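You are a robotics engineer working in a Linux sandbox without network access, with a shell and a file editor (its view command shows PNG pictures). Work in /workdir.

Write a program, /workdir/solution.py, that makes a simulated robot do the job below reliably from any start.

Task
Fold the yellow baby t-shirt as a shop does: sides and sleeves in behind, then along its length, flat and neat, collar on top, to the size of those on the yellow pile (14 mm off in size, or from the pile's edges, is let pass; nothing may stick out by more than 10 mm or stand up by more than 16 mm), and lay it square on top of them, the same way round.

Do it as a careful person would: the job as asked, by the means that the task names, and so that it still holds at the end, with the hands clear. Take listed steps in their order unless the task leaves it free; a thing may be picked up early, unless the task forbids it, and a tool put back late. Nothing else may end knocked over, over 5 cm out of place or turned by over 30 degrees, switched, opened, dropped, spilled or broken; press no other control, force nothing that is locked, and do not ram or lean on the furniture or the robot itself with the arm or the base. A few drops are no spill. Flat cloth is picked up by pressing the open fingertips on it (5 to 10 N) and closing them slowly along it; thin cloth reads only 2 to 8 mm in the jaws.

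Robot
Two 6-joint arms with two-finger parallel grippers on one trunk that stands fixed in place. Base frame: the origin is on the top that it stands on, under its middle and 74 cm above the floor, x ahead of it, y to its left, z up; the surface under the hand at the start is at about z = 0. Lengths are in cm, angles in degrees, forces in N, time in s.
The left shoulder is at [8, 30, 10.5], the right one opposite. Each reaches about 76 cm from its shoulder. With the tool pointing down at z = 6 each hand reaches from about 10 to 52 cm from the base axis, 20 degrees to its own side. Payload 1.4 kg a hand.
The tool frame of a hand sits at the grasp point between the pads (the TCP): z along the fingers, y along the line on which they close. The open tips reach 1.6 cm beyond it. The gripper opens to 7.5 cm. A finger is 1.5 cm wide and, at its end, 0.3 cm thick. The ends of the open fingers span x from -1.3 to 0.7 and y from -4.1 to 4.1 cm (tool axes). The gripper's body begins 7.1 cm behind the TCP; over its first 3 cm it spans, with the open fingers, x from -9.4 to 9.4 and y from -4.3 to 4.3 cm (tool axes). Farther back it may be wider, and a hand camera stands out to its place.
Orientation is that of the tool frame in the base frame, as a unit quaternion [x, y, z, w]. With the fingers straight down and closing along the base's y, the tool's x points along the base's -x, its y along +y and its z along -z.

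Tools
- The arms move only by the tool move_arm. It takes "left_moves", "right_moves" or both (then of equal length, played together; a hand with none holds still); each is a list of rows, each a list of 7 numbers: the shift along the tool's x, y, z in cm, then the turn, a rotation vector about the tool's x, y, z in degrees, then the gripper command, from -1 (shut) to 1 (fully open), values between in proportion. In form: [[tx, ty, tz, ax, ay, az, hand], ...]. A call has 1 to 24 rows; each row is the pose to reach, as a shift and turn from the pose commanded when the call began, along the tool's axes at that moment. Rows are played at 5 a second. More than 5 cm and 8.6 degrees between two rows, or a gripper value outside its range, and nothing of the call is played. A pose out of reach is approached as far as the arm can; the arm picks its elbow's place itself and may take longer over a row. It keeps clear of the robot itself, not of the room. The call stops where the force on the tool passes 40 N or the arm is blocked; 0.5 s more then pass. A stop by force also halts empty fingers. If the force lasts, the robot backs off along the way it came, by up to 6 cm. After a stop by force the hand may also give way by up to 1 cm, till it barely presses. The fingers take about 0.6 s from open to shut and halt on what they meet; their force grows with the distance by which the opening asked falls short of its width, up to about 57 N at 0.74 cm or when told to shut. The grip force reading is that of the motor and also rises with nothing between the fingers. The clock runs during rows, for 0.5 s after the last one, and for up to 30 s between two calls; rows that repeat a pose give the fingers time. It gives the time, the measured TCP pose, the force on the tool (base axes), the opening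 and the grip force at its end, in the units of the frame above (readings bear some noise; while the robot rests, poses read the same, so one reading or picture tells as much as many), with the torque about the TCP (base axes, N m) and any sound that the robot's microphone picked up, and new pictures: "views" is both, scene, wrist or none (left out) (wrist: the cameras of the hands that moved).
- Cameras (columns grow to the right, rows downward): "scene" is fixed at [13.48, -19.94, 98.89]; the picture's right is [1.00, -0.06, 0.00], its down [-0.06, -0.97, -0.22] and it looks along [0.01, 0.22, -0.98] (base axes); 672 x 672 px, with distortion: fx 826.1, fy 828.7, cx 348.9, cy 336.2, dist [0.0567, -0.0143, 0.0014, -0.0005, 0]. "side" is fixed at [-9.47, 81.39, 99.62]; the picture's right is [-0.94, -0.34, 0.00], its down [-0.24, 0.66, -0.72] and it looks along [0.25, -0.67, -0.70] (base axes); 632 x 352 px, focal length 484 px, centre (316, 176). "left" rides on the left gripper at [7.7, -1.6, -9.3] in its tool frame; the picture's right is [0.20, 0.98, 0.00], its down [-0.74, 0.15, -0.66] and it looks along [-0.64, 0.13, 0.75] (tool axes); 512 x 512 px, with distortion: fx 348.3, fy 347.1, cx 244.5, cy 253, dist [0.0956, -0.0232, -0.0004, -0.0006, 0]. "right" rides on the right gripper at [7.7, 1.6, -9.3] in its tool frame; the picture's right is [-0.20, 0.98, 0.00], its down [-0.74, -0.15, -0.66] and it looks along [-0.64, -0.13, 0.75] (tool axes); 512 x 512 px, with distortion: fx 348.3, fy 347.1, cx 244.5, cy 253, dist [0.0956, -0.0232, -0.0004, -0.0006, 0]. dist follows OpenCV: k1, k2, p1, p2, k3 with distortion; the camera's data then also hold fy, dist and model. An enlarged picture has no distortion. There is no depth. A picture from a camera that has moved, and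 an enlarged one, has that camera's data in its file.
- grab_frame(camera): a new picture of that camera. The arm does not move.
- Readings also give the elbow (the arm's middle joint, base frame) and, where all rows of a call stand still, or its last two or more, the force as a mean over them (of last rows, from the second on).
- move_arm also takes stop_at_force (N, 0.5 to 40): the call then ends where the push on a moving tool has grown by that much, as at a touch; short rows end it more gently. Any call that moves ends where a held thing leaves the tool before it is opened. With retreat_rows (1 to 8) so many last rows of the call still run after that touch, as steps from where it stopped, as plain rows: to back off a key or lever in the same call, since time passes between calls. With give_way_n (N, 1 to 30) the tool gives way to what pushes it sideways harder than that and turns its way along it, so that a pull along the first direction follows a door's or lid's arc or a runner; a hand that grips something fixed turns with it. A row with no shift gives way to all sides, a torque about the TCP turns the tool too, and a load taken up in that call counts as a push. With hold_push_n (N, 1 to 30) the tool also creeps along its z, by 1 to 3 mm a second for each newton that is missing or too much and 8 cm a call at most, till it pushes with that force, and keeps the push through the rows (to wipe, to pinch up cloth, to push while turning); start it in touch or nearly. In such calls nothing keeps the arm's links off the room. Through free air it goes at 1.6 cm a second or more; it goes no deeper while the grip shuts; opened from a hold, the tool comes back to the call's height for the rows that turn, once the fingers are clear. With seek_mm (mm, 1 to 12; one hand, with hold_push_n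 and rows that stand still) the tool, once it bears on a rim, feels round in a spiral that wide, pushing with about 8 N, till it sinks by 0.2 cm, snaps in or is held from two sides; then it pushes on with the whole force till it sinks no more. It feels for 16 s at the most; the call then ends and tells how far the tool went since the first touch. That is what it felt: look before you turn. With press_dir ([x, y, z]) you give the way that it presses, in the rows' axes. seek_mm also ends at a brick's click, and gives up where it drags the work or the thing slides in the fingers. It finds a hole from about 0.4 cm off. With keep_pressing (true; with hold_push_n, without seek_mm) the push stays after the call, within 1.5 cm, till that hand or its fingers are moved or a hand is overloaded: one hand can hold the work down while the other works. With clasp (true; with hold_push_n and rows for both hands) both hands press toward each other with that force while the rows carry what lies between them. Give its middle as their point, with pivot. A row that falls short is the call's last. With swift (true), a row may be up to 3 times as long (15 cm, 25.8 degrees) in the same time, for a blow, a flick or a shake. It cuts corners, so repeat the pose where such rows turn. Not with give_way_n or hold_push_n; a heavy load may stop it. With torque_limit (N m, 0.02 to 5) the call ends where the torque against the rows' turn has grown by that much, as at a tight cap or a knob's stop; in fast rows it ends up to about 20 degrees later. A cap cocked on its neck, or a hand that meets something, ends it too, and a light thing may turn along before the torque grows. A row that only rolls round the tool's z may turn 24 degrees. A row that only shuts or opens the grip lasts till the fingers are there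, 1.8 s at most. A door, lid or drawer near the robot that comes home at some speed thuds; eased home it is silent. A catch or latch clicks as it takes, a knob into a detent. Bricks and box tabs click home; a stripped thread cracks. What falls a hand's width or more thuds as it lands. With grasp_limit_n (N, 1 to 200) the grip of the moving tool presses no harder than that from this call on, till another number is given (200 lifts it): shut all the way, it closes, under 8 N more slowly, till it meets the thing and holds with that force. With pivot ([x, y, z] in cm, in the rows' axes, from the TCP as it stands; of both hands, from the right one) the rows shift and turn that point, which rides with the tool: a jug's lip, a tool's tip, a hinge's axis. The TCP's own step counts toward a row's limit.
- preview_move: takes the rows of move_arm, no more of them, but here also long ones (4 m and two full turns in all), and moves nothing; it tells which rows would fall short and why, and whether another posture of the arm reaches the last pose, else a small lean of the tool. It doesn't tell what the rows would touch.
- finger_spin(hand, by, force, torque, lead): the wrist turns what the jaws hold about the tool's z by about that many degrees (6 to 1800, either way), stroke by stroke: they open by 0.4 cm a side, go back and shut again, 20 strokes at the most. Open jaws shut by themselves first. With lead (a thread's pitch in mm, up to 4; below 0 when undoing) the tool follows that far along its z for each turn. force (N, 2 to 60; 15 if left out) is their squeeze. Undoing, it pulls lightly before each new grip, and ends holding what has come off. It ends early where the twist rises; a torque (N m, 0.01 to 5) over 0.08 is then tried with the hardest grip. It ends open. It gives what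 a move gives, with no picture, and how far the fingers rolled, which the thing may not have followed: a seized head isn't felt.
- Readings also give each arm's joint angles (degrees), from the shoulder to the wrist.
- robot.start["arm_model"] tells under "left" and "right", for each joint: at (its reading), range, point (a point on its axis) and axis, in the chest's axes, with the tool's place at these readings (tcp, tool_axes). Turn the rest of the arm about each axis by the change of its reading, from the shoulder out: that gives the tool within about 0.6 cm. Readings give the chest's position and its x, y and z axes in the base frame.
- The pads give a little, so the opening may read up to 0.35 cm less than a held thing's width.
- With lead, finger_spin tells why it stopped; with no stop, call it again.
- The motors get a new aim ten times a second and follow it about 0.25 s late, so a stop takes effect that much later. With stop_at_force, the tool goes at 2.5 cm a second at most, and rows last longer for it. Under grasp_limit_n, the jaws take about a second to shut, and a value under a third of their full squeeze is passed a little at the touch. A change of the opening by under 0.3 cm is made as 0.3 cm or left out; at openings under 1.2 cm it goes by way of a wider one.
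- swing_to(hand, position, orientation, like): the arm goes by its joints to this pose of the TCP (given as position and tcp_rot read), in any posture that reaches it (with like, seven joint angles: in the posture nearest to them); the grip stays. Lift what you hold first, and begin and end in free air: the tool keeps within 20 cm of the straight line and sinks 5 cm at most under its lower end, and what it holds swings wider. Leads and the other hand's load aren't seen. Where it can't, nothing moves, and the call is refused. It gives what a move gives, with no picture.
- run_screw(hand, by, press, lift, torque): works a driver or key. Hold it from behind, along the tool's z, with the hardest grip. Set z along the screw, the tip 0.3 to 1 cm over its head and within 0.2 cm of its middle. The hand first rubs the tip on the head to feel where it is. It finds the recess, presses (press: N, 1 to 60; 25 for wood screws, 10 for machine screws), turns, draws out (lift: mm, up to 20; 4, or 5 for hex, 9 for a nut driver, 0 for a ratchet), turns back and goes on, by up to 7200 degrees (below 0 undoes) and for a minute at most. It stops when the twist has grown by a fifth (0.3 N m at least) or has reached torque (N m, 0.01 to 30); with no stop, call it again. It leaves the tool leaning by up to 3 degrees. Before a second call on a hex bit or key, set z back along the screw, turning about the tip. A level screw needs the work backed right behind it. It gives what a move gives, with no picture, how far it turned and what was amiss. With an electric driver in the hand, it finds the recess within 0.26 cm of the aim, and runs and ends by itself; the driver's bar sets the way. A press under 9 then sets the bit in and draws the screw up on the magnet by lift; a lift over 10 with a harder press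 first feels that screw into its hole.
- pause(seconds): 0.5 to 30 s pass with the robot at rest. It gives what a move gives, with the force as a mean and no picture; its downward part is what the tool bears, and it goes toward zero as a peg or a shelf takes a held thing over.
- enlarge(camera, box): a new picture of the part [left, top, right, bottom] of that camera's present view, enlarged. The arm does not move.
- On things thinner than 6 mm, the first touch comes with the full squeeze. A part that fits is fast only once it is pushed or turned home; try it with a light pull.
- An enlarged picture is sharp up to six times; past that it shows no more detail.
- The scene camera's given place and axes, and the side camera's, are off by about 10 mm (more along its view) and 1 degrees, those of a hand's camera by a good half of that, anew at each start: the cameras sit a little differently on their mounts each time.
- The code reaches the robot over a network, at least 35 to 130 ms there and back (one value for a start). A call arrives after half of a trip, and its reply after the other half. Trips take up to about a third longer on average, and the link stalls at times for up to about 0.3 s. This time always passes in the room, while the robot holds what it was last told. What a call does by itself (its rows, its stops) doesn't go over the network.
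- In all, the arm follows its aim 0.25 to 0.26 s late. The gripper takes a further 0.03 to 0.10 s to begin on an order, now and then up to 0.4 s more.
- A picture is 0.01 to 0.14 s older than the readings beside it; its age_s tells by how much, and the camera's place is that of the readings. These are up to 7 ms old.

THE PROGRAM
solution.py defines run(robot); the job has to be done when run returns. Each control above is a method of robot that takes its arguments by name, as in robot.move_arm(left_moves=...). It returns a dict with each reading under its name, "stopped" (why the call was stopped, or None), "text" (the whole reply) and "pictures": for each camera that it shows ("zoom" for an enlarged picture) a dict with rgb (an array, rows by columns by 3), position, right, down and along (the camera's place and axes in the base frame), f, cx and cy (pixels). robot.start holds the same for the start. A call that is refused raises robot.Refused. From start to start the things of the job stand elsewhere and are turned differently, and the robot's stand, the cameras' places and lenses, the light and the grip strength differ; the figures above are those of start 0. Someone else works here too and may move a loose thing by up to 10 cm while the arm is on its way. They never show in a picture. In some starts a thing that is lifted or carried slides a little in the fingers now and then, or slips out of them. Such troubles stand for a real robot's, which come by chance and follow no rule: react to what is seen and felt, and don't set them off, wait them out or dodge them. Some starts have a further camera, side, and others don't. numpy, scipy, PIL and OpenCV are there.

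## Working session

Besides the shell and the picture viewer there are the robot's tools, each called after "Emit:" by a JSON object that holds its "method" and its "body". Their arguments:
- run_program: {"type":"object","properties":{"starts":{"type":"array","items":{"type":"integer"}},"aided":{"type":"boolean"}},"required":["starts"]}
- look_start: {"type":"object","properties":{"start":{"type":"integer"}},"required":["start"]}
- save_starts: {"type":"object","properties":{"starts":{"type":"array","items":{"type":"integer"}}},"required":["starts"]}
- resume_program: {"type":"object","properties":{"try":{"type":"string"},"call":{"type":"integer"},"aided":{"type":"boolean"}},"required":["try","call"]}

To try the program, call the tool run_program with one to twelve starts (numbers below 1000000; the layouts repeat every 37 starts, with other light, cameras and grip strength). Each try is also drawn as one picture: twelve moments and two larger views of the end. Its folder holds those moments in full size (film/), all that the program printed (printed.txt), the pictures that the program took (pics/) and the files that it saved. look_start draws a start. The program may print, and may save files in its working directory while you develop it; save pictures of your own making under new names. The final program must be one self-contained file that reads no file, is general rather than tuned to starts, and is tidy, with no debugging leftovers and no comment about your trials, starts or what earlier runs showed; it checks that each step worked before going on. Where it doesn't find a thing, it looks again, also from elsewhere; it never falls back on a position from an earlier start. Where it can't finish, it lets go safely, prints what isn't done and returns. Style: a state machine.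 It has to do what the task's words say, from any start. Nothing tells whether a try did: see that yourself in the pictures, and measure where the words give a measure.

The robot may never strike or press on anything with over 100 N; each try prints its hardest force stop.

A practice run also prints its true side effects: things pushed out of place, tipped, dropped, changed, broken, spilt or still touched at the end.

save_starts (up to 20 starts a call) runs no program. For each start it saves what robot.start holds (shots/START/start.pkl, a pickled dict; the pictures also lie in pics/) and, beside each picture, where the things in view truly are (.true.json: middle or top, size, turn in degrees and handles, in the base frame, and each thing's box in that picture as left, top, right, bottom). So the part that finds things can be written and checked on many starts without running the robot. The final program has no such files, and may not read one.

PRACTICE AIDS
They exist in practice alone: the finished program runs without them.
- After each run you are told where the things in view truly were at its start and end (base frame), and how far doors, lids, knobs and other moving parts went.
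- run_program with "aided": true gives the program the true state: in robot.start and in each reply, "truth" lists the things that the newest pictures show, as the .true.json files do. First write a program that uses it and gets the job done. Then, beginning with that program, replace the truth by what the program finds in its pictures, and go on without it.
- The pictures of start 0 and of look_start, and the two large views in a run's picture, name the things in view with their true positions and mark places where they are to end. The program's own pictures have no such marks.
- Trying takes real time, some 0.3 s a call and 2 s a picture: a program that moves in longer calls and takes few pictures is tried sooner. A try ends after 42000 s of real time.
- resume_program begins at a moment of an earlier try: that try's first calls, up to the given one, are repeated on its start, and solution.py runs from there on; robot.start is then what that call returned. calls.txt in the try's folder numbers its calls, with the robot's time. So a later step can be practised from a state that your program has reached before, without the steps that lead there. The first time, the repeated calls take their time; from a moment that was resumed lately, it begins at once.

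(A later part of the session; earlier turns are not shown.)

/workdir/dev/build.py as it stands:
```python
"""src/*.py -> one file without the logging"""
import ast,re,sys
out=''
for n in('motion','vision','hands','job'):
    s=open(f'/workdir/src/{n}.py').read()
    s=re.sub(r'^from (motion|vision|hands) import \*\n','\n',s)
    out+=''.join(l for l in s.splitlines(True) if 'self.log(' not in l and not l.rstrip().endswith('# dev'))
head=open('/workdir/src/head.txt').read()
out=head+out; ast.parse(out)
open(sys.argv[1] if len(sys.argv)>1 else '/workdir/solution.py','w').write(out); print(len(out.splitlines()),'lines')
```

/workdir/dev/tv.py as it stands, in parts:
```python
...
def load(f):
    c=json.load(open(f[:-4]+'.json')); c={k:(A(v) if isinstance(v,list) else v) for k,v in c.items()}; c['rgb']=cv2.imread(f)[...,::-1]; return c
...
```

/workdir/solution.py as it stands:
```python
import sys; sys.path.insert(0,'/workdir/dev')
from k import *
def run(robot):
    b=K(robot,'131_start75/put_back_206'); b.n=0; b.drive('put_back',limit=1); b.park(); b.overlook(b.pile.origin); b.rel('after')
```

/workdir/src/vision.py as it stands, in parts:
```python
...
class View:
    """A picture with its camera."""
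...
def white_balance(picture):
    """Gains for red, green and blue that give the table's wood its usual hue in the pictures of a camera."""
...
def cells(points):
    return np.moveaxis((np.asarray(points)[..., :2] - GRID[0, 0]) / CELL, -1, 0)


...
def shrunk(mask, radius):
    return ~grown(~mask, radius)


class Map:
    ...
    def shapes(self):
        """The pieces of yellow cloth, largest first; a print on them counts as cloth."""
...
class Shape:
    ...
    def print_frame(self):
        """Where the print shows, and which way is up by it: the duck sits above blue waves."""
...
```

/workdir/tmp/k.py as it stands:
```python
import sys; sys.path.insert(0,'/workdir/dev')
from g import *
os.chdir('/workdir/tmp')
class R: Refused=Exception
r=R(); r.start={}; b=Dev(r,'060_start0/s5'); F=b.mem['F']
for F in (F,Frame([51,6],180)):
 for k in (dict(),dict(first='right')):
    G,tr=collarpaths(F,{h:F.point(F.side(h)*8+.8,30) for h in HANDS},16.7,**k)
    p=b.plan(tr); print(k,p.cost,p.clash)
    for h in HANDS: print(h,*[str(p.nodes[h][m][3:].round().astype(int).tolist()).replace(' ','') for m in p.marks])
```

```bash
cd /workdir; grep -n "STATE square_up" -A14 runs/131_start7/log.txt | cut -c1-200; ls runs/131_start7/pics | tr '\n' ' '; cat dev/pics.py; sed -n 1,140p src/vision.py
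```

```text
268:STATE square_up call 187
269-  plan cost=1 clash=-1.7
270-  #188 t=480 w=4133 |r [ 15.  -50.2  13.7] d=[ 0.  -0.2 -0.3] [-51.   9.  -2.] o=7.46 f=1.7
271-NOTE square top 10.0 mid [ 0.8 -0.6] neck [-0.9  7.8] c [-6.0,-7.6] [-6.9,6.0] [7.8,6.3] [8.0,-7.8] p [0. 0.] 0
272-  plan cost=2 clash=-1.8
273-  #190 t=485 w=4139 |r [16.5 -1.9 21.6] d=[-0.1 -0.2 -0.1] [-58. -10.  26.] o=7.46 f=-0.7
274-OVER [16. -0.] [15.7 -0.2 35.5]
275-  plan cost=2 clash=-1.9
276-  #191 t=489 w=4144 |r [ 15. -50.  14.] d=[ 0.  0. -0.] [-36.  17.  -2.] o=7.46 f=2.7
277-NOTE Q [0.3 0.7] [-0.  -0.5] None
278-TROUBLE the shirt does not lie square on the pile
279-  #192 t=491 w=4146 |l [15.3 50.1 13.9] d=[ 0.3  0.1 -0.1] [6. 1. 2.] o=2.48 f=0.8 |r [ 14.9 -50.   14. ] d=[-0.1  0.  -0. ] [-36.  17.  -2.] o=2.51 f=0.0
280-STATE start_over call 192
281-STATE take_off call 192
282-  plan cost=2 clash=-1.6
000_left.json 000_left.png 000_right.json 000_right.png 000_scene.json 000_scene.png 000_side.json 000_side.png 002_scene.json 002_scene.png 004_scene.json 004_scene.png 006_scene.json 006_scene.png 009_scene.json 009_scene.png 011_scene.json 011_scene.png 013_scene.json 013_scene.png 015_scene.json 015_scene.png 018_scene.json 018_scene.png 020_scene.json 020_scene.png 022_scene.json 022_scene.png 024_scene.json 024_scene.png 027_scene.json 027_scene.png 029_scene.json 029_scene.png 031_scene.json 031_scene.png 033_scene.json 033_scene.png 035_scene.json 035_scene.png 038_scene.json 038_scene.png 040_scene.json 040_scene.png 042_scene.json 042_scene.png 044_scene.json 044_scene.png 047_scene.json 047_scene.png 049_scene.json 049_scene.png 051_scene.json 051_scene.png 053_scene.json 053_scene.png 056_scene.json 056_scene.png 058_scene.json 058_scene.png 062_scene.json 062_scene.png 065_left.json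 065_left.png 067_scene.json 067_scene.png 068_scene.json 068_scene.png 077_scene.json 077_scene.png 078_left.json 078_left.png 078_right.json 078_right.png 080_scene.json 080_scene.png 091_scene.json 091_scene.png 092_left.json 092_left.png 092_right.json 092_right.png 093_scene.json 093_scene.png 104_scene.json 104_scene.png 106_scene.json 106_scene.png 109_scene.json 109_scene.png 110_right.json 110_right.png 111_scene.json 111_scene.png 119_scene.json 119_scene.png 120_left.json 120_left.png 121_scene.json 121_scene.png 129_scene.json 129_scene.png 136_scene.json 136_scene.png 140_scene.json 140_scene.png 150_scene.json 150_scene.png 151_scene.json 151_scene.png 156_scene.json 156_scene.png 164_scene.json 164_scene.png 165_scene.json 165_scene.png 166_left.json 166_left.png 176_scene.json 176_scene.png 177_scene.json 177_scene.png 178_right.json 178_right.png 182_scene.json 182_scene.png 194_scene.json 194_scene.png 195_scene.json 195_scene.png 215_scene.json 215_scene.png 216_right.json 216_right.png 219_scene.json 219_scene.png 227_scene.json 227_scene.png 228_scene.json 228_scene.png 237_scene.json 237_scene.png 238_left.json 238_left.png 240_scene.json 240_scene.png 241_left.json 241_left.png 243_scene.json 243_scene.png 244_scene.json 244_scene.png 246_left.json 246_left.png 246_right.json 246_right.png 247_scene.json 247_scene.png import sys,cv2,numpy as np,glob,os
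# pics.py RUN_startK n n n ...
s=int(os.environ.get('S',320)); T=[]
for n in sys.argv[2:]:
    f=glob.glob(f'/workdir/runs/{sys.argv[1]}/pics/{int(n):03d}_*.png')[0]; im=cv2.resize(cv2.imread(f),(s,s),interpolation=cv2.INTER_AREA); cv2.putText(im,n,(3,16),0,.5,(0,0,255),2); T.append(im)
c=min(len(T),int(os.environ.get('C',4))); T+=[0*T[0]]*(-len(T)%c)
cv2.imwrite('/workdir/tmp/a.jpg',np.vstack([np.hstack(T[i:i+c]) for i in range(0,len(T),c)]),[1,90])
from motion import *

# ---------------------------------------------------------------- pictures

UNSEEN, TABLE, CLOTH, OTHER_THING, GREY = range(5)
FINGER_POINT = np.array([.6, .15, 1.6])
SIGHTED_POINT = np.array([-.18, 0, -.12])
USUAL_ERRORS = np.array([.7, .7, .7, 3.5, 1.3, 1.3, .15, .15, .15])
CLOTH_HEIGHT = .4
WOOD_HUES = np.array([-.165, .28])


def hues(rgb):
    """How much more green than red and than blue each pixel has, and whether it is too dim to tell."""
    smooth = cv2.GaussianBlur(rgb.astype(np.float32), (0, 0), 1)
    red, green, blue = np.log(smooth + 4).transpose(2, 0, 1)
    return green - red, green - blue, smooth.max(2) < .42 * np.percentile(smooth.max(2), 75)


def colour_labels(rgb, glare):
    """Sort pixels by their hue, with the wood of the table as the colour reference; glare cuts off their red."""
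    cold, warm, dim = hues(rgb)
    cold = np.where(glare & (warm > .15), np.minimum(cold, WOOD_HUES[0]), cold)
    off_wood = cold + .45 * warm + .075
    wood = ~dim & (cold < -.1) & (warm > .1) & (warm < .55) & (np.abs(off_wood) < .13)
    wood_warm = .3
    if wood.mean() > .05:
        off_wood, wood_warm = off_wood - np.median(off_wood[wood]), np.median(warm[wood])
    labels = np.full(cold.shape, OTHER_THING, np.uint8)
    labels[(warm > .05) & (off_wood > -.08) & ((off_wood < .065) | (cold < -.14))] = TABLE
    labels[(np.hypot(cold, warm) < .13) | dim] = GREY
    yellow = (warm > .37 + wood_warm / 2) & (off_wood > .1) & (cold < np.interp(warm, (.55, .68), (-.06, 0)))
    labels[yellow & (cv2.blur(rgb.max(2), (3, 3)) > 30)] = CLOTH
    return labels


class View:
    """A picture with its camera."""

    def __init__(self, picture, gains=1):
        self.rgb, self.position = (picture["rgb"] * gains).astype(np.uint8), np.array(picture["position"], float)
        self.axes = np.array([picture["right"], picture["down"], picture["along"]], float)
        self.lens = np.array([[picture["f"], 0, picture["cx"]], [0, picture.get("fy", picture["f"]), picture["cy"]],
                              [0, 0, 1]], float)
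        self.dist = np.array(picture.get("dist", np.zeros(5)), float)
        self.glare = cv2.blur(picture["rgb"][..., 0], (3, 3)) > 247
        self.labels = colour_labels(self.rgb, self.glare)

    def moved(self, change, pivot=None):
        """The view with its camera shifted (cm) and turned (degrees) about a point."""
        other, turn = copy.copy(self), Rotation.from_rotvec(change[3:], degrees=True)
        pivot = self.position if pivot is None else pivot
        other.position, other.axes = pivot + turn.apply(self.position - pivot) + change[:3], turn.apply(self.axes)
        return other

    def blank(self, frame, half, height):
        """Leave out what a box standing on the table covers in the picture."""
        steps = np.linspace(-1, 1, 9)
        across, along, up = (a.ravel() for a in np.meshgrid(steps * half[0], steps * half[1], (0, height)))
        points = np.c_[frame.point(across, along), up]
        points = points[(points - self.position) @ self.axes[2] > 2]
        if len(points):
            hull = cv2.convexHull(np.clip(self.pixels(points), -2000, 2000).astype(np.int32))
            cv2.fillConvexPoly(self.labels, hull, GREY)
        return self

    def blank_balls(self, centres, radii):
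        for centre, radius in zip(centres, radii):
            depth = (centre - self.position) @ self.axes[2]
            if depth > radius:
                cv2.circle(self.labels, np.clip(self.pixels(centre), -5000, 5000).astype(int).tolist(),
                           int(self.lens[0, 0] * radius / depth), GREY, -1)

    def sees(self, points):
        pixels = self.pixels(points)
        return np.all((pixels > 0) & (pixels < self.rgb.shape[1::-1]))

    def pixels(self, points):
        local = (points - self.position) @ self.axes.T
        flat = local[..., :2] / np.maximum(local[..., 2:], 1e-3)
        square = np.minimum((flat ** 2).sum(-1, keepdims=True), 2)
        flat = flat * (1 + self.dist[0] * square + self.dist[1] * square ** 2)
        return flat * np.diag(self.lens)[:2] + self.lens[:2, 2]

    def rays(self, pixels):
        flat = cv2.undistortPoints(np.array(pixels, float).reshape(-1, 1, 2), self.lens, self.dist)[:, 0]
        return np.c_[flat, np.ones(len(flat))]

    def ground(self, rays, height):
        """Where rays meet a level plane."""
        rays = rays @ self.axes
        return self.position[:2] + rays[:, :2] * (height - self.position[2]) / np.minimum(rays[:, 2:], -.05)

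    def places(self):
        """Where on the table's plane each pixel lies."""
        pixels = np.moveaxis(np.indices(self.labels.shape)[::-1], 0, -1)
        return self.ground(self.rays(pixels), 0).reshape(pixels.shape)


def white_balance(picture):
    """Gains for red, green and blue that give the table's wood its usual hue in the pictures of a camera."""
    view = View(picture)
    cold, warm, dim = hues(view.rgb)
    wood = (np.abs(view.places() - (25, 0)) < (15, 45)).all(-1) & ~dim & ~view.glare & (warm > .05) & (warm < .52)
    if wood.sum() < 500:
        return np.ones(3)
    red, blue = np.median([cold[wood], warm[wood]], axis=1) - WOOD_HUES
    return np.exp(np.array([red, 0, blue]) - max(red, 0, blue))


def footprint():
    """Points and outward normals on the outlines of the robot's pole foot and arm plates."""
    marks = [(*at(5.2 * way - [.1, 0], .6), *way) for way in heading(np.arange(-110, 111, 10))]
    for sign in (1, -1):
        for end in (9.96, -9.96):
            marks += [(6 + x, sign * 30 + end, .2, 0, np.sign(end)) for x in np.linspace(-2.5, 2.5, 9)]
            marks += [(6 + 3.4 * x, sign * 30 + share * end, .2, x, 0)
                      for x in (1, -1) for share in np.linspace(.55, .9, 6)]
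    marks = np.array(marks)
    return marks[:, :3], np.c_[marks[:, 3:], np.zeros(len(marks))]


class Calibration:
    """The scene camera's true place, told by where the robot's own feet show in its picture."""

    def __init__(self, picture):
        self.gains = white_balance(picture)
        given = View(picture, self.gains)
        grey = ndimage.binary_closing(given.labels == GREY, iterations=4, border_value=1)
        self.gap = np.where(grey, .5 - ndimage.distance_transform_edt(grey), ndimage.distance_transform_edt(~grey) - .5)
        marks, normals = footprint()
        shifts = np.stack(np.meshgrid(*[np.arange(-6, 6.1, .3)] * 2, [0]), -1).reshape(-1, 1, 3)

        def on_edge(view, points):
            return (self.gaps(view, points + .8 * normals) > 0) & (self.gaps(view, points - .8 * normals) < 0)

        self.change = np.r_[shifts[np.argmax(on_edge(given, marks - shifts).sum(1)), 0], 0, 0, 0]
        for _ in range(3):
            shown = marks[on_edge(given.moved(self.change), marks)]
            self.change = optimize.least_squares(lambda change: np.r_[
```

View /workdir/runs/131_start7/pics/216_right.png

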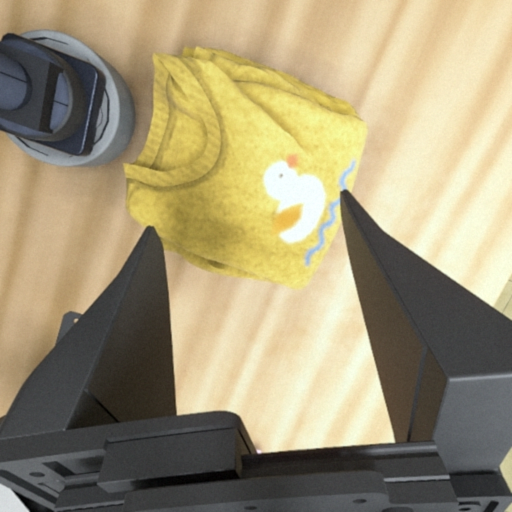

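```bash
cd /workdir; sed -n 195,322p src/vision.py; cat tmp/ld.py
```

```text
    """How far a wrist camera sits from its given place, in its own axes, told by the fingertips."""
    tips = position + rotation.apply((FINGER_POINT + [0, opening / 2, 0]) * [[1, 1, 1], [1, -1, 1]])
    seen = [fingertip_pixel(view, pixel) for pixel in view.pixels(tips)] if view.sees(tips) else [None]
    if any(pixel is None for pixel in seen):
        return None
    fit = optimize.least_squares(lambda shift: np.r_[
        (view.pixels(tips - shift @ view.axes) - seen).ravel() / 2, shift / .6], np.zeros(3))
    return fit.x if fit.cost < 15 else None


# ---------------------------------------------------------------- the table from above

CELL = .2
GRID = np.stack(np.meshgrid(np.arange(-8, 64, CELL), np.arange(-68, 68, CELL), indexing="ij"), -1)


def cells(points):
    return np.moveaxis((np.asarray(points)[..., :2] - GRID[0, 0]) / CELL, -1, 0)


def look_up(grid, points, order=0):
    return ndimage.map_coordinates(grid, cells(points), order=order, mode="nearest")


def disc(radius):
    return cv2.getStructuringElement(cv2.MORPH_ELLIPSE, (2 * round(radius / CELL) + 1,) * 2)


def grown(mask, radius):
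    return cv2.dilate(mask.astype(np.uint8), disc(radius)) > 0


def shrunk(mask, radius):
    return ~grown(~mask, radius)


class Map:
    """Labels and colours on a level plane; each view fills in what is still hidden."""

    def __init__(self, views, height=CLOTH_HEIGHT):
        self.height, self.labels = height, np.full(GRID.shape[:2], UNSEEN, np.uint8)
        self.rgb, self.view = np.zeros((*GRID.shape[:2], 3), np.uint8), views[0]
        for view in views:
            self.add(view)

    def add(self, view):
        points = np.dstack([GRID, np.full(GRID.shape[:2], self.height)])
        pixels = view.pixels(points).astype(np.float32)
        labels = cv2.remap(view.labels, pixels, None, cv2.INTER_NEAREST)
        labels[np.linalg.norm(GRID - view.position[:2], axis=-1) > 2.2 * (view.position[2] - self.height)] = UNSEEN
        hidden = grown(shrunk(np.isin(self.labels, (UNSEEN, GREY)), 2.5), 3)
        fill = (self.labels == UNSEEN) | (hidden & ~np.isin(labels, (UNSEEN, GREY)))
        self.labels[fill] = labels[fill]
        self.rgb[fill] = cv2.remap(view.rgb, pixels, None, cv2.INTER_LINEAR)[fill]

    def far_edge(self):
        """How far ahead the table is seen to end; endless where the picture ends first."""
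        middle = self.labels[:, np.abs(GRID[0, :, 1]) < 20]
        seen, top = (middle != UNSEEN).mean(1), np.isin(middle, (TABLE, CLOTH)).mean(1)
        beyond = (GRID[:, 0, 0] > 35) & (seen > .2) & (top < .3 * seen)
        return GRID[np.argmax(beyond), 0, 0] if beyond.any() else np.inf

    def shapes(self):
        """The pieces of yellow cloth, largest first; a print on them counts as cloth."""
        cloth = grown(shrunk(self.labels == CLOTH, .2), .2)
        plain = grown(shrunk((self.labels == TABLE) & ~grown(cloth, .2), .4), .6)
        if not cloth.any():
            return []
        plain |= self.rgb.max(2) < .6 * np.median(self.rgb.max(2)[cloth])
        parts, count = ndimage.label(~plain & ~cloth)
        small = np.bincount(parts.ravel()) * CELL ** 2 < 70
        prints = small[parts] & shrunk(grown(cloth, 4), 4)
        parts, count = ndimage.label(ndimage.binary_fill_holes(cloth | grown(shrunk(prints, .2), .4) & ~plain))
        areas = np.bincount(parts.ravel()) * CELL ** 2
        return [Shape(parts == i, self) for i in np.argsort(-areas[1:]) + 1 if areas[i] > 60]


class Shape:
    """One piece of cloth on a map."""

    def __init__(self, mask, table):
        self.mask, self.map = mask, table
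        self.area, self.centre = mask.sum() * CELL ** 2, GRID[mask].mean(0)
        self.gap = cv2.GaussianBlur(CELL * np.where(mask, .5 - ndimage.distance_transform_edt(mask),
                                                    ndimage.distance_transform_edt(~mask) - .5), (0, 0), 1)
        contour = max(cv2.findContours(mask.astype(np.uint8), cv2.RETR_EXTERNAL, cv2.CHAIN_APPROX_NONE)[0], key=len)
        ring = ndimage.gaussian_filter1d(GRID[contour[:, 0, 1], contour[:, 0, 0]], 1.5, axis=0, mode="wrap")
        along = np.r_[0, np.cumsum(np.linalg.norm(np.diff(ring, axis=0), axis=1))]
        ring = np.array([np.interp(np.arange(0, along[-1], .25), along, column) for column in ring.T]).T
        tangent = bearing(np.roll(ring, -2, 0) - np.roll(ring, 2, 0))
        self.outward = heading(tangent - 90)
        self.outline = ring + CELL / 2 * self.outward
        self.hidden = grown(shrunk(np.isin(table.labels, (UNSEEN, GREY)) & ~mask, .6), 1.2)
        self.seen = ~look_up(self.hidden, self.outline)

    def gaps(self, points):
        """Distance outside the outline; below zero inside."""
        return look_up(self.gap, points, 1)

    def farthest(self, direction):
        return self.outline[np.argmax(self.outline @ direction)]

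    def edge(self, start, direction):
        """Where a line from inside leaves the cloth."""
        line = start + np.arange(0, 30, .05)[:, None] * direction
        inside = np.flatnonzero(self.gaps(line) < 0)
        return line[inside[-1] if len(inside) else 0]

    def reach(self, frame, sign, low, high):
        """How far out the cloth goes to one side of a frame, between two places along it."""
        across, along = frame.local(self.outline).T
        return (sign * across[(along > low) & (along < high)]).max(initial=0)

    def box(self, angle, spread):
        """The middle and the half sizes of the tightest box round the cloth, turned up to spread from an angle."""
        frames = [Frame(self.centre, angle + turn) for turn in np.arange(-spread, spread + .1, .5)]
        low, high = np.percentile([frame.local(self.outline) for frame in frames], (2, 98), axis=1)
        best = np.argmin((np.maximum(high - low - 2 * PILE_HALF + 2.5, 0) ** 2).sum(1))
        outline = frames[best].local(self.outline)
        return frames[best].shifted(*(outline.min(0) + outline.max(0)) / 2), np.ptp(outline, axis=0) / 2

    def top(self):
        """The top of a stack, without the sides that the camera sees below it."""
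        eye = self.map.view.position
        foot = GRID + (eye[:2] - GRID) * (self.map.height - 1) / (eye[2] - 1)
        mask = self.mask & look_up(self.mask | self.hidden, foot)
        return Shape(mask, self.map) if mask.sum() > .3 * self.mask.sum() else self

import sys; sys.path.insert(0,'/workdir/dev')
from fake import *
class Halt(Exception): pass
def load(name):
    k=int(name.split('start')[1].split('/')[0].split('_')[0]); r=Fake(k); b=DJ(r,name); r.r=dict(b.reading,stopped=None,text=''); return b
def nodes(p,every=1):
    for h,n in p.nodes.items(): print(h,f'cost {p.cost:.0f} clash {p.clash:.1f}',*[str(x.round().astype(int).tolist()).replace(' ','') for x in n[::every]])
```

```bash
cd /workdir; cat > tmp/f1.py <<'E'
import sys,json; sys.path.insert(0,'/workdir/src')
from job import *
def pic(p):
    d=json.load(open(p+'.json')); d['rgb']=cv2.imread(p+'.png')[...,::-1]; return d
R='/workdir/runs/131_start7/pics/'
print(json.load(open(R+'216_right.json')))
g=white_balance(pic(R+'000_right')); print(g)
for gains in (1,g):
    v=View(pic(R+'216_right'),gains); m=Map([v],7.2); s=m.shapes()[0]; f=s.print_frame(); print(s.area,f and (f.origin,f.angle))
im=m.rgb.copy(); im[s.mask&~shrunk(s.mask,.2)]=(255,0,0)
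lab=np.array([[0,0,0],[150,100,50],[255,255,0],[0,0,255],[128,128,128]],np.uint8)[m.labels]
c=cells(s.centre).astype(int); sl=np.s_[c[0]-80:c[0]+80,c[1]-80:c[1]+80]
cv2.imwrite('/workdir/tmp/a.jpg',cv2.resize(np.hstack([im[sl],lab[sl]])[...,::-1],None,fx=3,fy=3))
E
python3 tmp/f1.py
```

```text
{'position': [16.32, -0.07, 34.64], 'right': [0.9373, 0.3479, -0.0159], 'down': [0.341, -0.9074, 0.2456], 'along': [0.071, -0.2356, -0.9693], 'f': 348.3, 'cx': 244.5, 'cy': 253.0, 'fy': 347.1, 'dist': [0.0956, -0.0232, -0.0004, -0.0006, 0], 'model': 'radial', 'age_s': 0.03}
[1.         0.94515752 0.89547798]
210.36000000000004 (array([20.23617747, -1.16450512]), 0.3003969051140134)
220.48000000000005 (array([20.54774775, -1.18738739]), 125.2634432483603)
```

View /workdir/tmp/a.jpg

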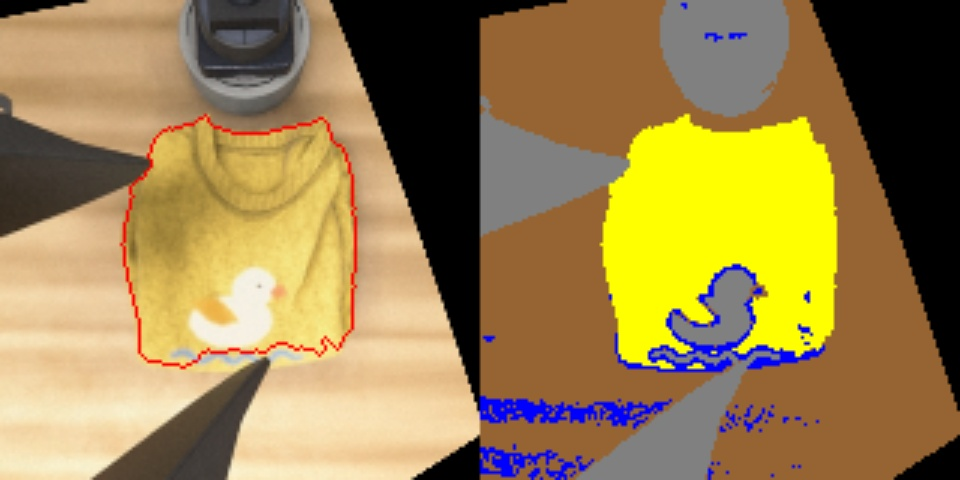

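```bash
cd /workdir; cat > src/head.txt <<'E'
"""Fold the yellow baby t-shirt as a shop does and lay it square on the yellow pile.

The job is a state machine (class Job): learn the arms' errors, spread the shirt by its cuffs, turn it onto its face,
fold the sides in and the hem up, slide the pile next to it, turn it over onto the pile, smooth it, and slide the pile
back to its place. Every step is checked in a picture before the next. Lengths are in cm, angles in degrees.
"""
E
python3 dev/build.py; cat > dev/unused.py <<'E'
import ast,re,collections
s=open('/workdir/solution.py').read(); t=ast.parse(s)
words=collections.Counter(re.findall(r'\w+',s))
for n in ast.walk(t):
    if isinstance(n,(ast.FunctionDef,ast.ClassDef)) and words[n.name]<2 and not n.name.startswith('__'): print('unused def',n.name)
    if isinstance(n,ast.alias) and words[(n.asname or n.name)]<2: print('unused import',n.name)
    if isinstance(n,ast.Attribute) and isinstance(n.ctx,ast.Store) and not any(isinstance(m,ast.Attribute) and m.attr==n.attr and isinstance(m.ctx,ast.Load) for m in ast.walk(t)): print('attr never read',n.attr)
for n in t.body:
    if isinstance(n,ast.Assign):
        for m in ast.walk(n.targets[0]):
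            if isinstance(m,ast.Name) and words[m.id]<2: print('unused const',m.id)
for f in ast.walk(t):
    if isinstance(f,ast.FunctionDef):
        st={m.id for m in ast.walk(f) if isinstance(m,ast.Name) and isinstance(m.ctx,ast.Store)}|{a.arg for a in f.args.args}
        ld={m.id for m in ast.walk(f) if isinstance(m,ast.Name) and isinstance(m.ctx,ast.Load)}
        if st-ld-{'_','self'}: print(f.name,st-ld-{'_','self'})
print('longest',max(map(len,s.splitlines())), [w for w in ('truth','log(','open(','pickle','dev') if w in s.replace('np.log(','')])
E
python3 dev/unused.py; grep -n "#" solution.py | cut -c1-170; cp solution.py tmp/sol_140.py; rm -rf tmp/src_140; cp -r src tmp/src_140
```

```text
1968 lines
register {'sign'}
shapes {'count'}
longest 137 []
26:# ---------------------------------------------------------------- geometry
80:# ---------------------------------------------------------------- arms
84:# Balls (x, y, z, radius) round the left hand, from its fingertips, in tool axes.
88:# Between the two arms, the corners of the wrist motors count too.
90:# Capsules (end, end, radius) round the left half of the robot's fixed parts.
208:# ---------------------------------------------------------------- planning and moving
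210:# Weights on straying from the wished yaw, lean along the jaws' line and lean across it, and on swapping the fingers.
493:# ---------------------------------------------------------------- pictures
695:# ---------------------------------------------------------------- the table from above
899:# ---------------------------------------------------------------- fitting outlines
996:# ---------------------------------------------------------------- handling cloth
1005:# An arm gives this many cm for each newton that it presses with and each cm that it reaches out.
1322:# ---------------------------------------------------------------- the job
1344:# Holding the hem: (x, height, firmness, speed) until the shirt hangs still, then (x from the hem's place, ...) to lay it.
1349:# The fingers' slope out of the cloth when it is raised by 0, 90, 135 and 180 degrees.
1354:# The state that looks again after each state that ran into trouble.
1453:    # -------- finding things
1567:    # -------- states
```

```bash
cd /workdir; grep -n "def register" -A32 src/vision.py; sed -i 's/        parts, count = ndimage.label(/        parts, _ = ndimage.label(/' src/vision.py; grep -n "ndimage.label" src/*.py
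```

```text
464:def register(view, tip, shape, reach, search):
465-    """Lay a wrist view over a shape: the corrected view, its shift at the fingertips, and how well it fits."""
466-    height = shape.map.height
467-    cloth = ndimage.binary_fill_holes(cv2.morphologyEx((view.labels == CLOTH).astype(np.uint8), cv2.MORPH_OPEN,
468-                                                       np.ones((5, 5), np.uint8)))
469-    bare = cv2.erode(((view.labels != GREY) & ~cloth).astype(np.uint8), np.ones((7, 7), np.uint8)) > 0
470-    edge = cloth & ~ndimage.binary_erosion(cloth, border_value=1) & ndimage.binary_dilation(bare, iterations=7)
471-    lattice = np.zeros_like(cloth)
472-    lattice[4::9, 4::9] = True
473-
474-    def rays_of(mask, every=1):
475-        pixels = np.argwhere(mask)[::every, ::-1]
476-        rays = view.rays(pixels) if len(pixels) else np.zeros((0, 3))
477-        return rays[np.linalg.norm(view.ground(rays, height) - tip[:2], axis=1) < reach]
478-
479-    edges, inside, outside = rays_of(edge, 3), rays_of(cloth & lattice), rays_of(bare & lattice)
480-    if len(edges) < 20:
481-        return view, np.zeros(2), 0
482-    shifts = np.stack(np.meshgrid(*[np.arange(-search, search + .1, .5)] * 2), -1).reshape(-1, 1, 2)
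483-    cost = .01 * (shifts[:, 0] ** 2).sum(1) / search
484-    for rays, low, high, sign in ((edges, -1.5, 1.5, 1), (inside, 0, 1.5, 1), (outside, -1.5, 0, 1)):
485-        if len(rays):
486-            spots = view.ground(rays, height) + shifts
487-            miss = np.abs(np.clip(look_up(shape.gap, spots), low, high))
488-            cost = cost + np.where(look_up(shape.hidden, spots), .4 * (low < 0 < high), miss).mean(1)
489-    change = np.r_[shifts[np.argmin(cost), 0], 0, 0, 0, 0]
490-    guess, spread = change.copy(), np.array([1, 1, .4, 3, 3, 3])
491-    edges = edges[~look_up(shape.hidden, view.moved(change, tip).ground(edges, height))]
492-    if len(edges) < 20:
493-        return view, np.zeros(2), 0
494-    weights = np.sqrt(40 / len(edges))
495-
496-    def misses(change):
src/vision.py:187:    parts = ndimage.label(dark)[0]
src/vision.py:264:        parts, _ = ndimage.label(~plain & ~cloth)
src/vision.py:267:        parts, _ = ndimage.label(ndimage.binary_fill_holes(cloth | grown(shrunk(prints, .2), .4) & ~plain))
```

```bash
cd /workdir; sed -i 's/    for rays, low, high, sign in ((edges, -1.5, 1.5, 1), (inside, 0, 1.5, 1), (outside, -1.5, 0, 1)):/    for rays, low, high in ((edges, -1.5, 1.5), (inside, 0, 1.5), (outside, -1.5, 0)):/' src/vision.py; python3 dev/build.py; python3 dev/unused.py; cp solution.py tmp/sol_140.py; rm -rf tmp/src_140; cp -r src tmp/src_140; df -h /workdir | tail -1
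```

```text
1968 lines
longest 137 []
/dev/vda        252G   31G   51G  39% /
```

Emit:
{"method": "run_program", "body": {"starts": [2000,2003,2010,2016]}}

```text
start 2000: the program ran to its end; ended at 732 s after 282 calls; force stops 0; side effects: none; picture: runs/140_start2000/film.png
truly, at the start (base frame, cm): yellow baby t-shirt middle [17.6, 3.3, 1.7], its own corners (two of the hem, then the upper outer ends) [[20.8, 6.2, 0.2], [16.8, 5.5, 0.2], [20.2, -6.5, 0.2], [10.6, 6.1, 1.2]], the middle of its top edge [20.0, 11.7, 0.3], 35% lying open; folded baby t-shirt middle [23.2, -32.2, 5.0], turned -67.0 degrees; folded baby t-shirt middle [23.6, -32.5, 3.0], turned -66.0 degrees; folded baby t-shirt middle [23.9, -31.6, 1.0], turned -68.0 degrees
truly, at the end (base frame, cm): yellow baby t-shirt middle [22.4, -33.6, 7.0], its own corners (two of the hem, then the upper outer ends) [[26.2, -26.4, 6.6], [31.4, -33.1, 6.9], [24.9, -28.6, 6.8], [26.3, -34.0, 7.3]], the middle of its top edge [30.3, -29.6, 6.2], 30% lying open; folded baby t-shirt middle [22.8, -32.5, 5.0], turned -56.0 degrees; folded baby t-shirt middle [23.3, -33.0, 3.0], turned -55.0 degrees; folded baby t-shirt middle [23.5, -32.1, 1.0], turned -58.0 degrees
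truly, parts that move: teal sample box inner wall turns from 90 (shut) to 0 (open) degrees: -0 at the start, -0 to -0 on the way, -0 at the end; teal sample box wall top turns from 90 (shut) to 0 (open) degrees: -0 at the start, -0 to -0 on the way, -0 at the end; teal sample box front wall turns from 90 (shut) to 0 (open) degrees: -0 at the start, -0 to -0 on the way, -0 at the end; teal sample box left front ear turns from 90 (shut) to 0 (open) degrees: -0 at the start, -0 to -0 on the way, -0 at the end; teal sample box left side turns from 90 (shut) to 0 (open) degrees: 0 at the start, 0 to 0 on the way, 0 at the end

start 2003: the program ran to its end; ended at 764 s after 287 calls; force stops 0; side effects: tee pile was pushed out of place; picture: runs/140_start2003/film.png
truly, at the start (base frame, cm): yellow baby t-shirt middle [23.8, 10.9, 1.7], its own corners (two of the hem, then the upper outer ends) [[21.7, 7.1, 0.2], [25.4, 9.1, 0.2], [18.3, 19.4, 0.2], [31.4, 10.5, 1.2]], the middle of its top edge [24.3, 2.1, 0.3], 35% lying open; folded baby t-shirt middle [29.3, 41.5, 5.0], turned 64.0 degrees; folded baby t-shirt middle [29.5, 42.7, 3.0], turned 65.0 degrees; aloe sample pack middle [34.5, -44.5, 1.2], turned 94.0 degrees; folded baby t-shirt middle [28.8, 42.2, 1.0], turned 62.0 degrees; rose sample pack middle [25.0, -44.5, 1.2], turned 85.0 degrees; camomile sample pack middle [15.5, -44.5, 1.2], turned 92.0 degrees; teal sample box inner wall middle [25.0, -58.2, 0.2], turned to -0.0 degrees (shut 90.0, open 0.0); teal sample box wall top middle [25.0, -60.9, 0.2], turned to -0.0 degrees (shut 90.0, open 0.0)
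truly, at the end (base frame, cm): yellow baby t-shirt middle [26.5, 4.5, 4.7], its own corners (two of the hem, then the upper outer ends) [[31.3, -2.6, 7.5], [25.4, 3.2, 0.2], [26.5, 2.2, 8.1], [21.8, 2.9, 4.3]], the middle of its top edge [21.8, 0.1, 4.4], 17% lying open; rose sample pack middle [25.0, -44.5, 1.2], turned 85.0 degrees; aloe sample pack middle [34.5, -44.5, 1.2], turned 94.0 degrees; camomile sample pack middle [15.5, -44.5, 1.2], turned 92.0 degrees; folded baby t-shirt middle [29.1, -7.1, 5.1], turned 120.0 degrees; teal sample box inner wall middle [25.0, -58.2, 0.2], turned to -0.0 degrees (shut 90.0, open 0.0); folded baby t-shirt middle [25.3, -6.8, 2.8], turned 104.0 degrees; folded baby t-shirt middle [21.3, -6.0, 1.0], turned 88.0 degrees; teal sample box right front ear middle [12.4, -63.6, 0.2], turned to -0.0 degrees (shut 90.0, open 0.0)
truly, parts that move: teal sample box inner wall turns from 90 (shut) to 0 (open) degrees: -0 at the start, -0 to -0 on the way, -0 at the end; teal sample box wall top turns from 90 (shut) to 0 (open) degrees: -0 at the start, -0 to -0 on the way, -0 at the end; teal sample box right front ear turns from 90 (shut) to 0 (open) degrees: -0 at the start, -0 to -0 on the way, -0 at the end; teal sample box front wall turns from 90 (shut) to 0 (open) degrees: -0 at the start, -0 to -0 on the way, -0 at the end; teal sample box right side turns from 90 (shut) to 0 (open) degrees: 0 at the start, 0 to 0 on the way, 0 at the end; teal sample box left front ear turns from 90 (shut) to 0 (open) degrees: -0 at the start, -0 to -0 on the way, -0 at the end; teal sample box left side turns from 90 (shut) to 0 (open) degrees: 0 at the start, 0 to 0 on the way, 0 at the end; teal sample box right back ear turns from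 90 (shut) to 0 (open) degrees: 0 at the start, 0 to 0 on the way, 0 at the end
put_back: the shirt has slipped on the pile
put_back: the pile is not found
put_back: the pile is not found
put_back: the pile is not found
put_back: the pile is not found
Not done: the pile may be out of its place (the pile is not found).
Not done: the shirt does not lie folded and square on the pile.

start 2010: the program ran to its end; ended at 1236 s after 441 calls; force stops 0; side effects: none; picture: runs/140_start2010/film.png
truly, at the start (base frame, cm): yellow baby t-shirt middle [15.9, 3.9, 1.7], its own corners (two of the hem, then the upper outer ends) [[18.6, 7.3, 0.2], [14.7, 6.0, 0.2], [19.8, -5.4, 0.2], [8.5, 5.7, 1.2]], the middle of its top edge [17.0, 12.6, 0.3], 34% lying open; folded baby t-shirt middle [24.6, -26.9, 5.0], turned -74.0 degrees; folded baby t-shirt middle [25.0, -27.0, 3.0], turned -72.0 degrees; folded baby t-shirt middle [25.4, -26.3, 1.0], turned -75.0 degrees; camomile sample pack middle [24.5, 54.5, 1.2], turned -88.0 degrees; rose sample pack middle [15.0, 54.5, 1.2], turned -95.0 degrees; aloe sample pack middle [5.5, 54.5, 1.2], turned -86.0 degrees
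truly, at the end (base frame, cm): yellow baby t-shirt middle [24.4, -27.1, 7.0], its own corners (two of the hem, then the upper outer ends) [[31.7, -21.6, 7.6], [32.2, -28.1, 6.9], [26.5, -22.4, 7.6], [29.3, -28.8, 6.8]], the middle of its top edge [31.2, -22.6, 7.8], 29% lying open; folded baby t-shirt middle [24.8, -28.2, 5.0], turned -62.0 degrees; folded baby t-shirt middle [25.3, -28.7, 3.0], turned -61.0 degrees; folded baby t-shirt middle [25.5, -27.6, 1.0], turned -63.0 degrees
truly, parts that move: teal sample box inner wall turns from 90 (shut) to 0 (open) degrees: -0 at the start, -0 to -0 on the way, -0 at the end; teal sample box wall top turns from 90 (shut) to 0 (open) degrees: -0 at the start, -0 to -0 on the way, -0 at the end; teal sample box front wall turns from 90 (shut) to 0 (open) degrees: -0 at the start, -0 to -0 on the way, -0 at the end; teal sample box right front ear turns from 90 (shut) to 0 (open) degrees: -0 at the start, -0 to -0 on the way, -0 at the end; teal sample box right side turns from 90 (shut) to 0 (open) degrees: 0 at the start, 0 to 0 on the way, 0 at the end; teal sample box left front ear turns from 90 (shut) to 0 (open) degrees: -0 at the start, -0 to -0 on the way, -0 at the end; teal sample box left side turns from 90 (shut) to 0 (open) degrees: 0 at the start, 0 to 0 on the way, 0 at the end
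turn_packet: the folded shirt is rumpled

start 2016: the program ran to its end; ended at 652 s after 252 calls; force stops 0; side effects: none; picture: runs/140_start2016/film.png
truly, at the start (base frame, cm): yellow baby t-shirt middle [27.8, 6.1, 1.7], its own corners (two of the hem, then the upper outer ends) [[26.2, 2.1, 0.2], [29.5, 4.4, 0.2], [21.4, 13.8, 0.2], [35.4, 6.5, 1.2]], the middle of its top edge [29.3, -2.6, 0.3], 35% lying open; folded baby t-shirt middle [25.7, 36.3, 5.0], turned 113.0 degrees; folded baby t-shirt middle [25.2, 36.6, 3.0], turned 114.0 degrees; folded baby t-shirt middle [25.0, 35.6, 1.0], turned 112.0 degrees; aloe sample pack middle [39.5, -49.5, 1.2], turned 94.0 degrees; rose sample pack middle [30.0, -49.5, 1.2], turned 85.0 degrees; camomile sample pack middle [20.5, -49.5, 1.2], turned 92.0 degrees
truly, at the end (base frame, cm): yellow baby t-shirt middle [25.7, 37.1, 7.0], its own corners (two of the hem, then the upper outer ends) [[21.1, 30.7, 7.2], [17.3, 37.7, 7.1], [23.7, 34.0, 7.4], [20.5, 40.0, 7.0]], the middle of its top edge [19.2, 31.8, 6.5], 29% lying open; folded baby t-shirt middle [24.6, 36.4, 5.0], turned 121.0 degrees; folded baby t-shirt middle [24.2, 37.0, 3.0], turned 122.0 degrees; folded baby t-shirt middle [24.0, 36.0, 1.0], turned 120.0 degrees; aloe sample pack middle [39.5, -49.5, 1.2], turned 94.0 degrees; rose sample pack middle [30.0, -49.5, 1.2], turned 85.0 degrees
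```

```bash
cd /workdir; ls runs/140_start2003/pics | grep png | tail -60 | tr '\n' ' '; tail -110 runs/140_start2003/calls.txt | cut -c1-160 | head -20; cat dev/endp.py
```

```text
143_scene.png 144_left.png 145_scene.png 152_scene.png 153_right.png 154_scene.png 161_scene.png 168_scene.png 172_scene.png 182_scene.png 189_scene.png 193_scene.png 199_scene.png 200_scene.png 201_left.png 211_scene.png 212_scene.png 213_right.png 217_scene.png 228_scene.png 247_right.png 249_scene.png 256_scene.png 258_left.png 259_left.png 260_right.png 261_left.png 262_right.png 265_scene.png 273_scene.png 274_scene.png 275_left.png 276_left.png 277_right.png 278_left.png 279_right.png 282_scene.png 283_left.png 284_left.png 285_right.png 286_left.png 287_right.png 290_scene.png 291_left.png 292_left.png 293_right.png 294_left.png 295_right.png 298_scene.png 299_left.png 300_left.png 301_right.png 302_left.png 303_right.png 306_scene.png 307_left.png 308_left.png 309_right.png 310_left.png 311_right.png 178 457.5 s grab_frame
179 461.6 s move_arm
180 464.8 s move_arm
181 472.6 s move_arm
182 478.0 s move_arm
183 483.1 s move_arm
184 484.3 s move_arm
185 485.7 s move_arm
186 487.3 s move_arm
187 492.0 s move_arm
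188 492.0 s grab_frame
189 492.6 s grab_frame
190 496.9 s move_arm
191 501.6 s move_arm
192 509.1 s move_arm
193 510.5 s move_arm
194 510.5 s grab_frame
195 513.4 s move_arm
196 514.4 s move_arm
197 515.8 s move_arm
import sys,glob,os,cv2,numpy as np,re
# endp.py RUN : packet before flip, wrist view at the station, wrist view at home
T=[[],[],[]]; s=int(os.environ.get('S',230))
for r in sorted(glob.glob(f'/workdir/runs/{sys.argv[1]}*'),key=lambda r:int(r.split("start")[-1].split("_")[0])):
    n=0; P={}; st=''
    for l in open(r+'/log.txt'):
        w=l.split()
        if l.startswith('STATE'): st=w[1]
        if l.startswith('SHIRT'):
            n=int(w[1])
            if st=='stack': P={0:n}
        if l.startswith('OVER') or re.match('NOTE (laid|square|end)',l): n+=1
        if l.startswith('OVER') and st in('square_up','inspect'): P[1+(st=='inspect')]=n
    if 1 in P:
        for i,row in enumerate(T):
            im=np.zeros((s,s,3),np.uint8)
            if i in P:
                im=cv2.imread(f'{r}/p{P[i]:02d}.jpg'); im=im[35:-35,35:-35] if i==0 else im[10:330,85:405]
                im=cv2.resize(im,(s,s),interpolation=cv2.INTER_AREA); cv2.putText(im,f'{r.split("start")[-1]}p{P[i]}',(3,16),0,.5,(0,0,255),2)
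            row.append(im)
cv2.imwrite('/workdir/tmp/a.jpg',np.vstack([np.hstack(t) for t in T]),[1,92])
```

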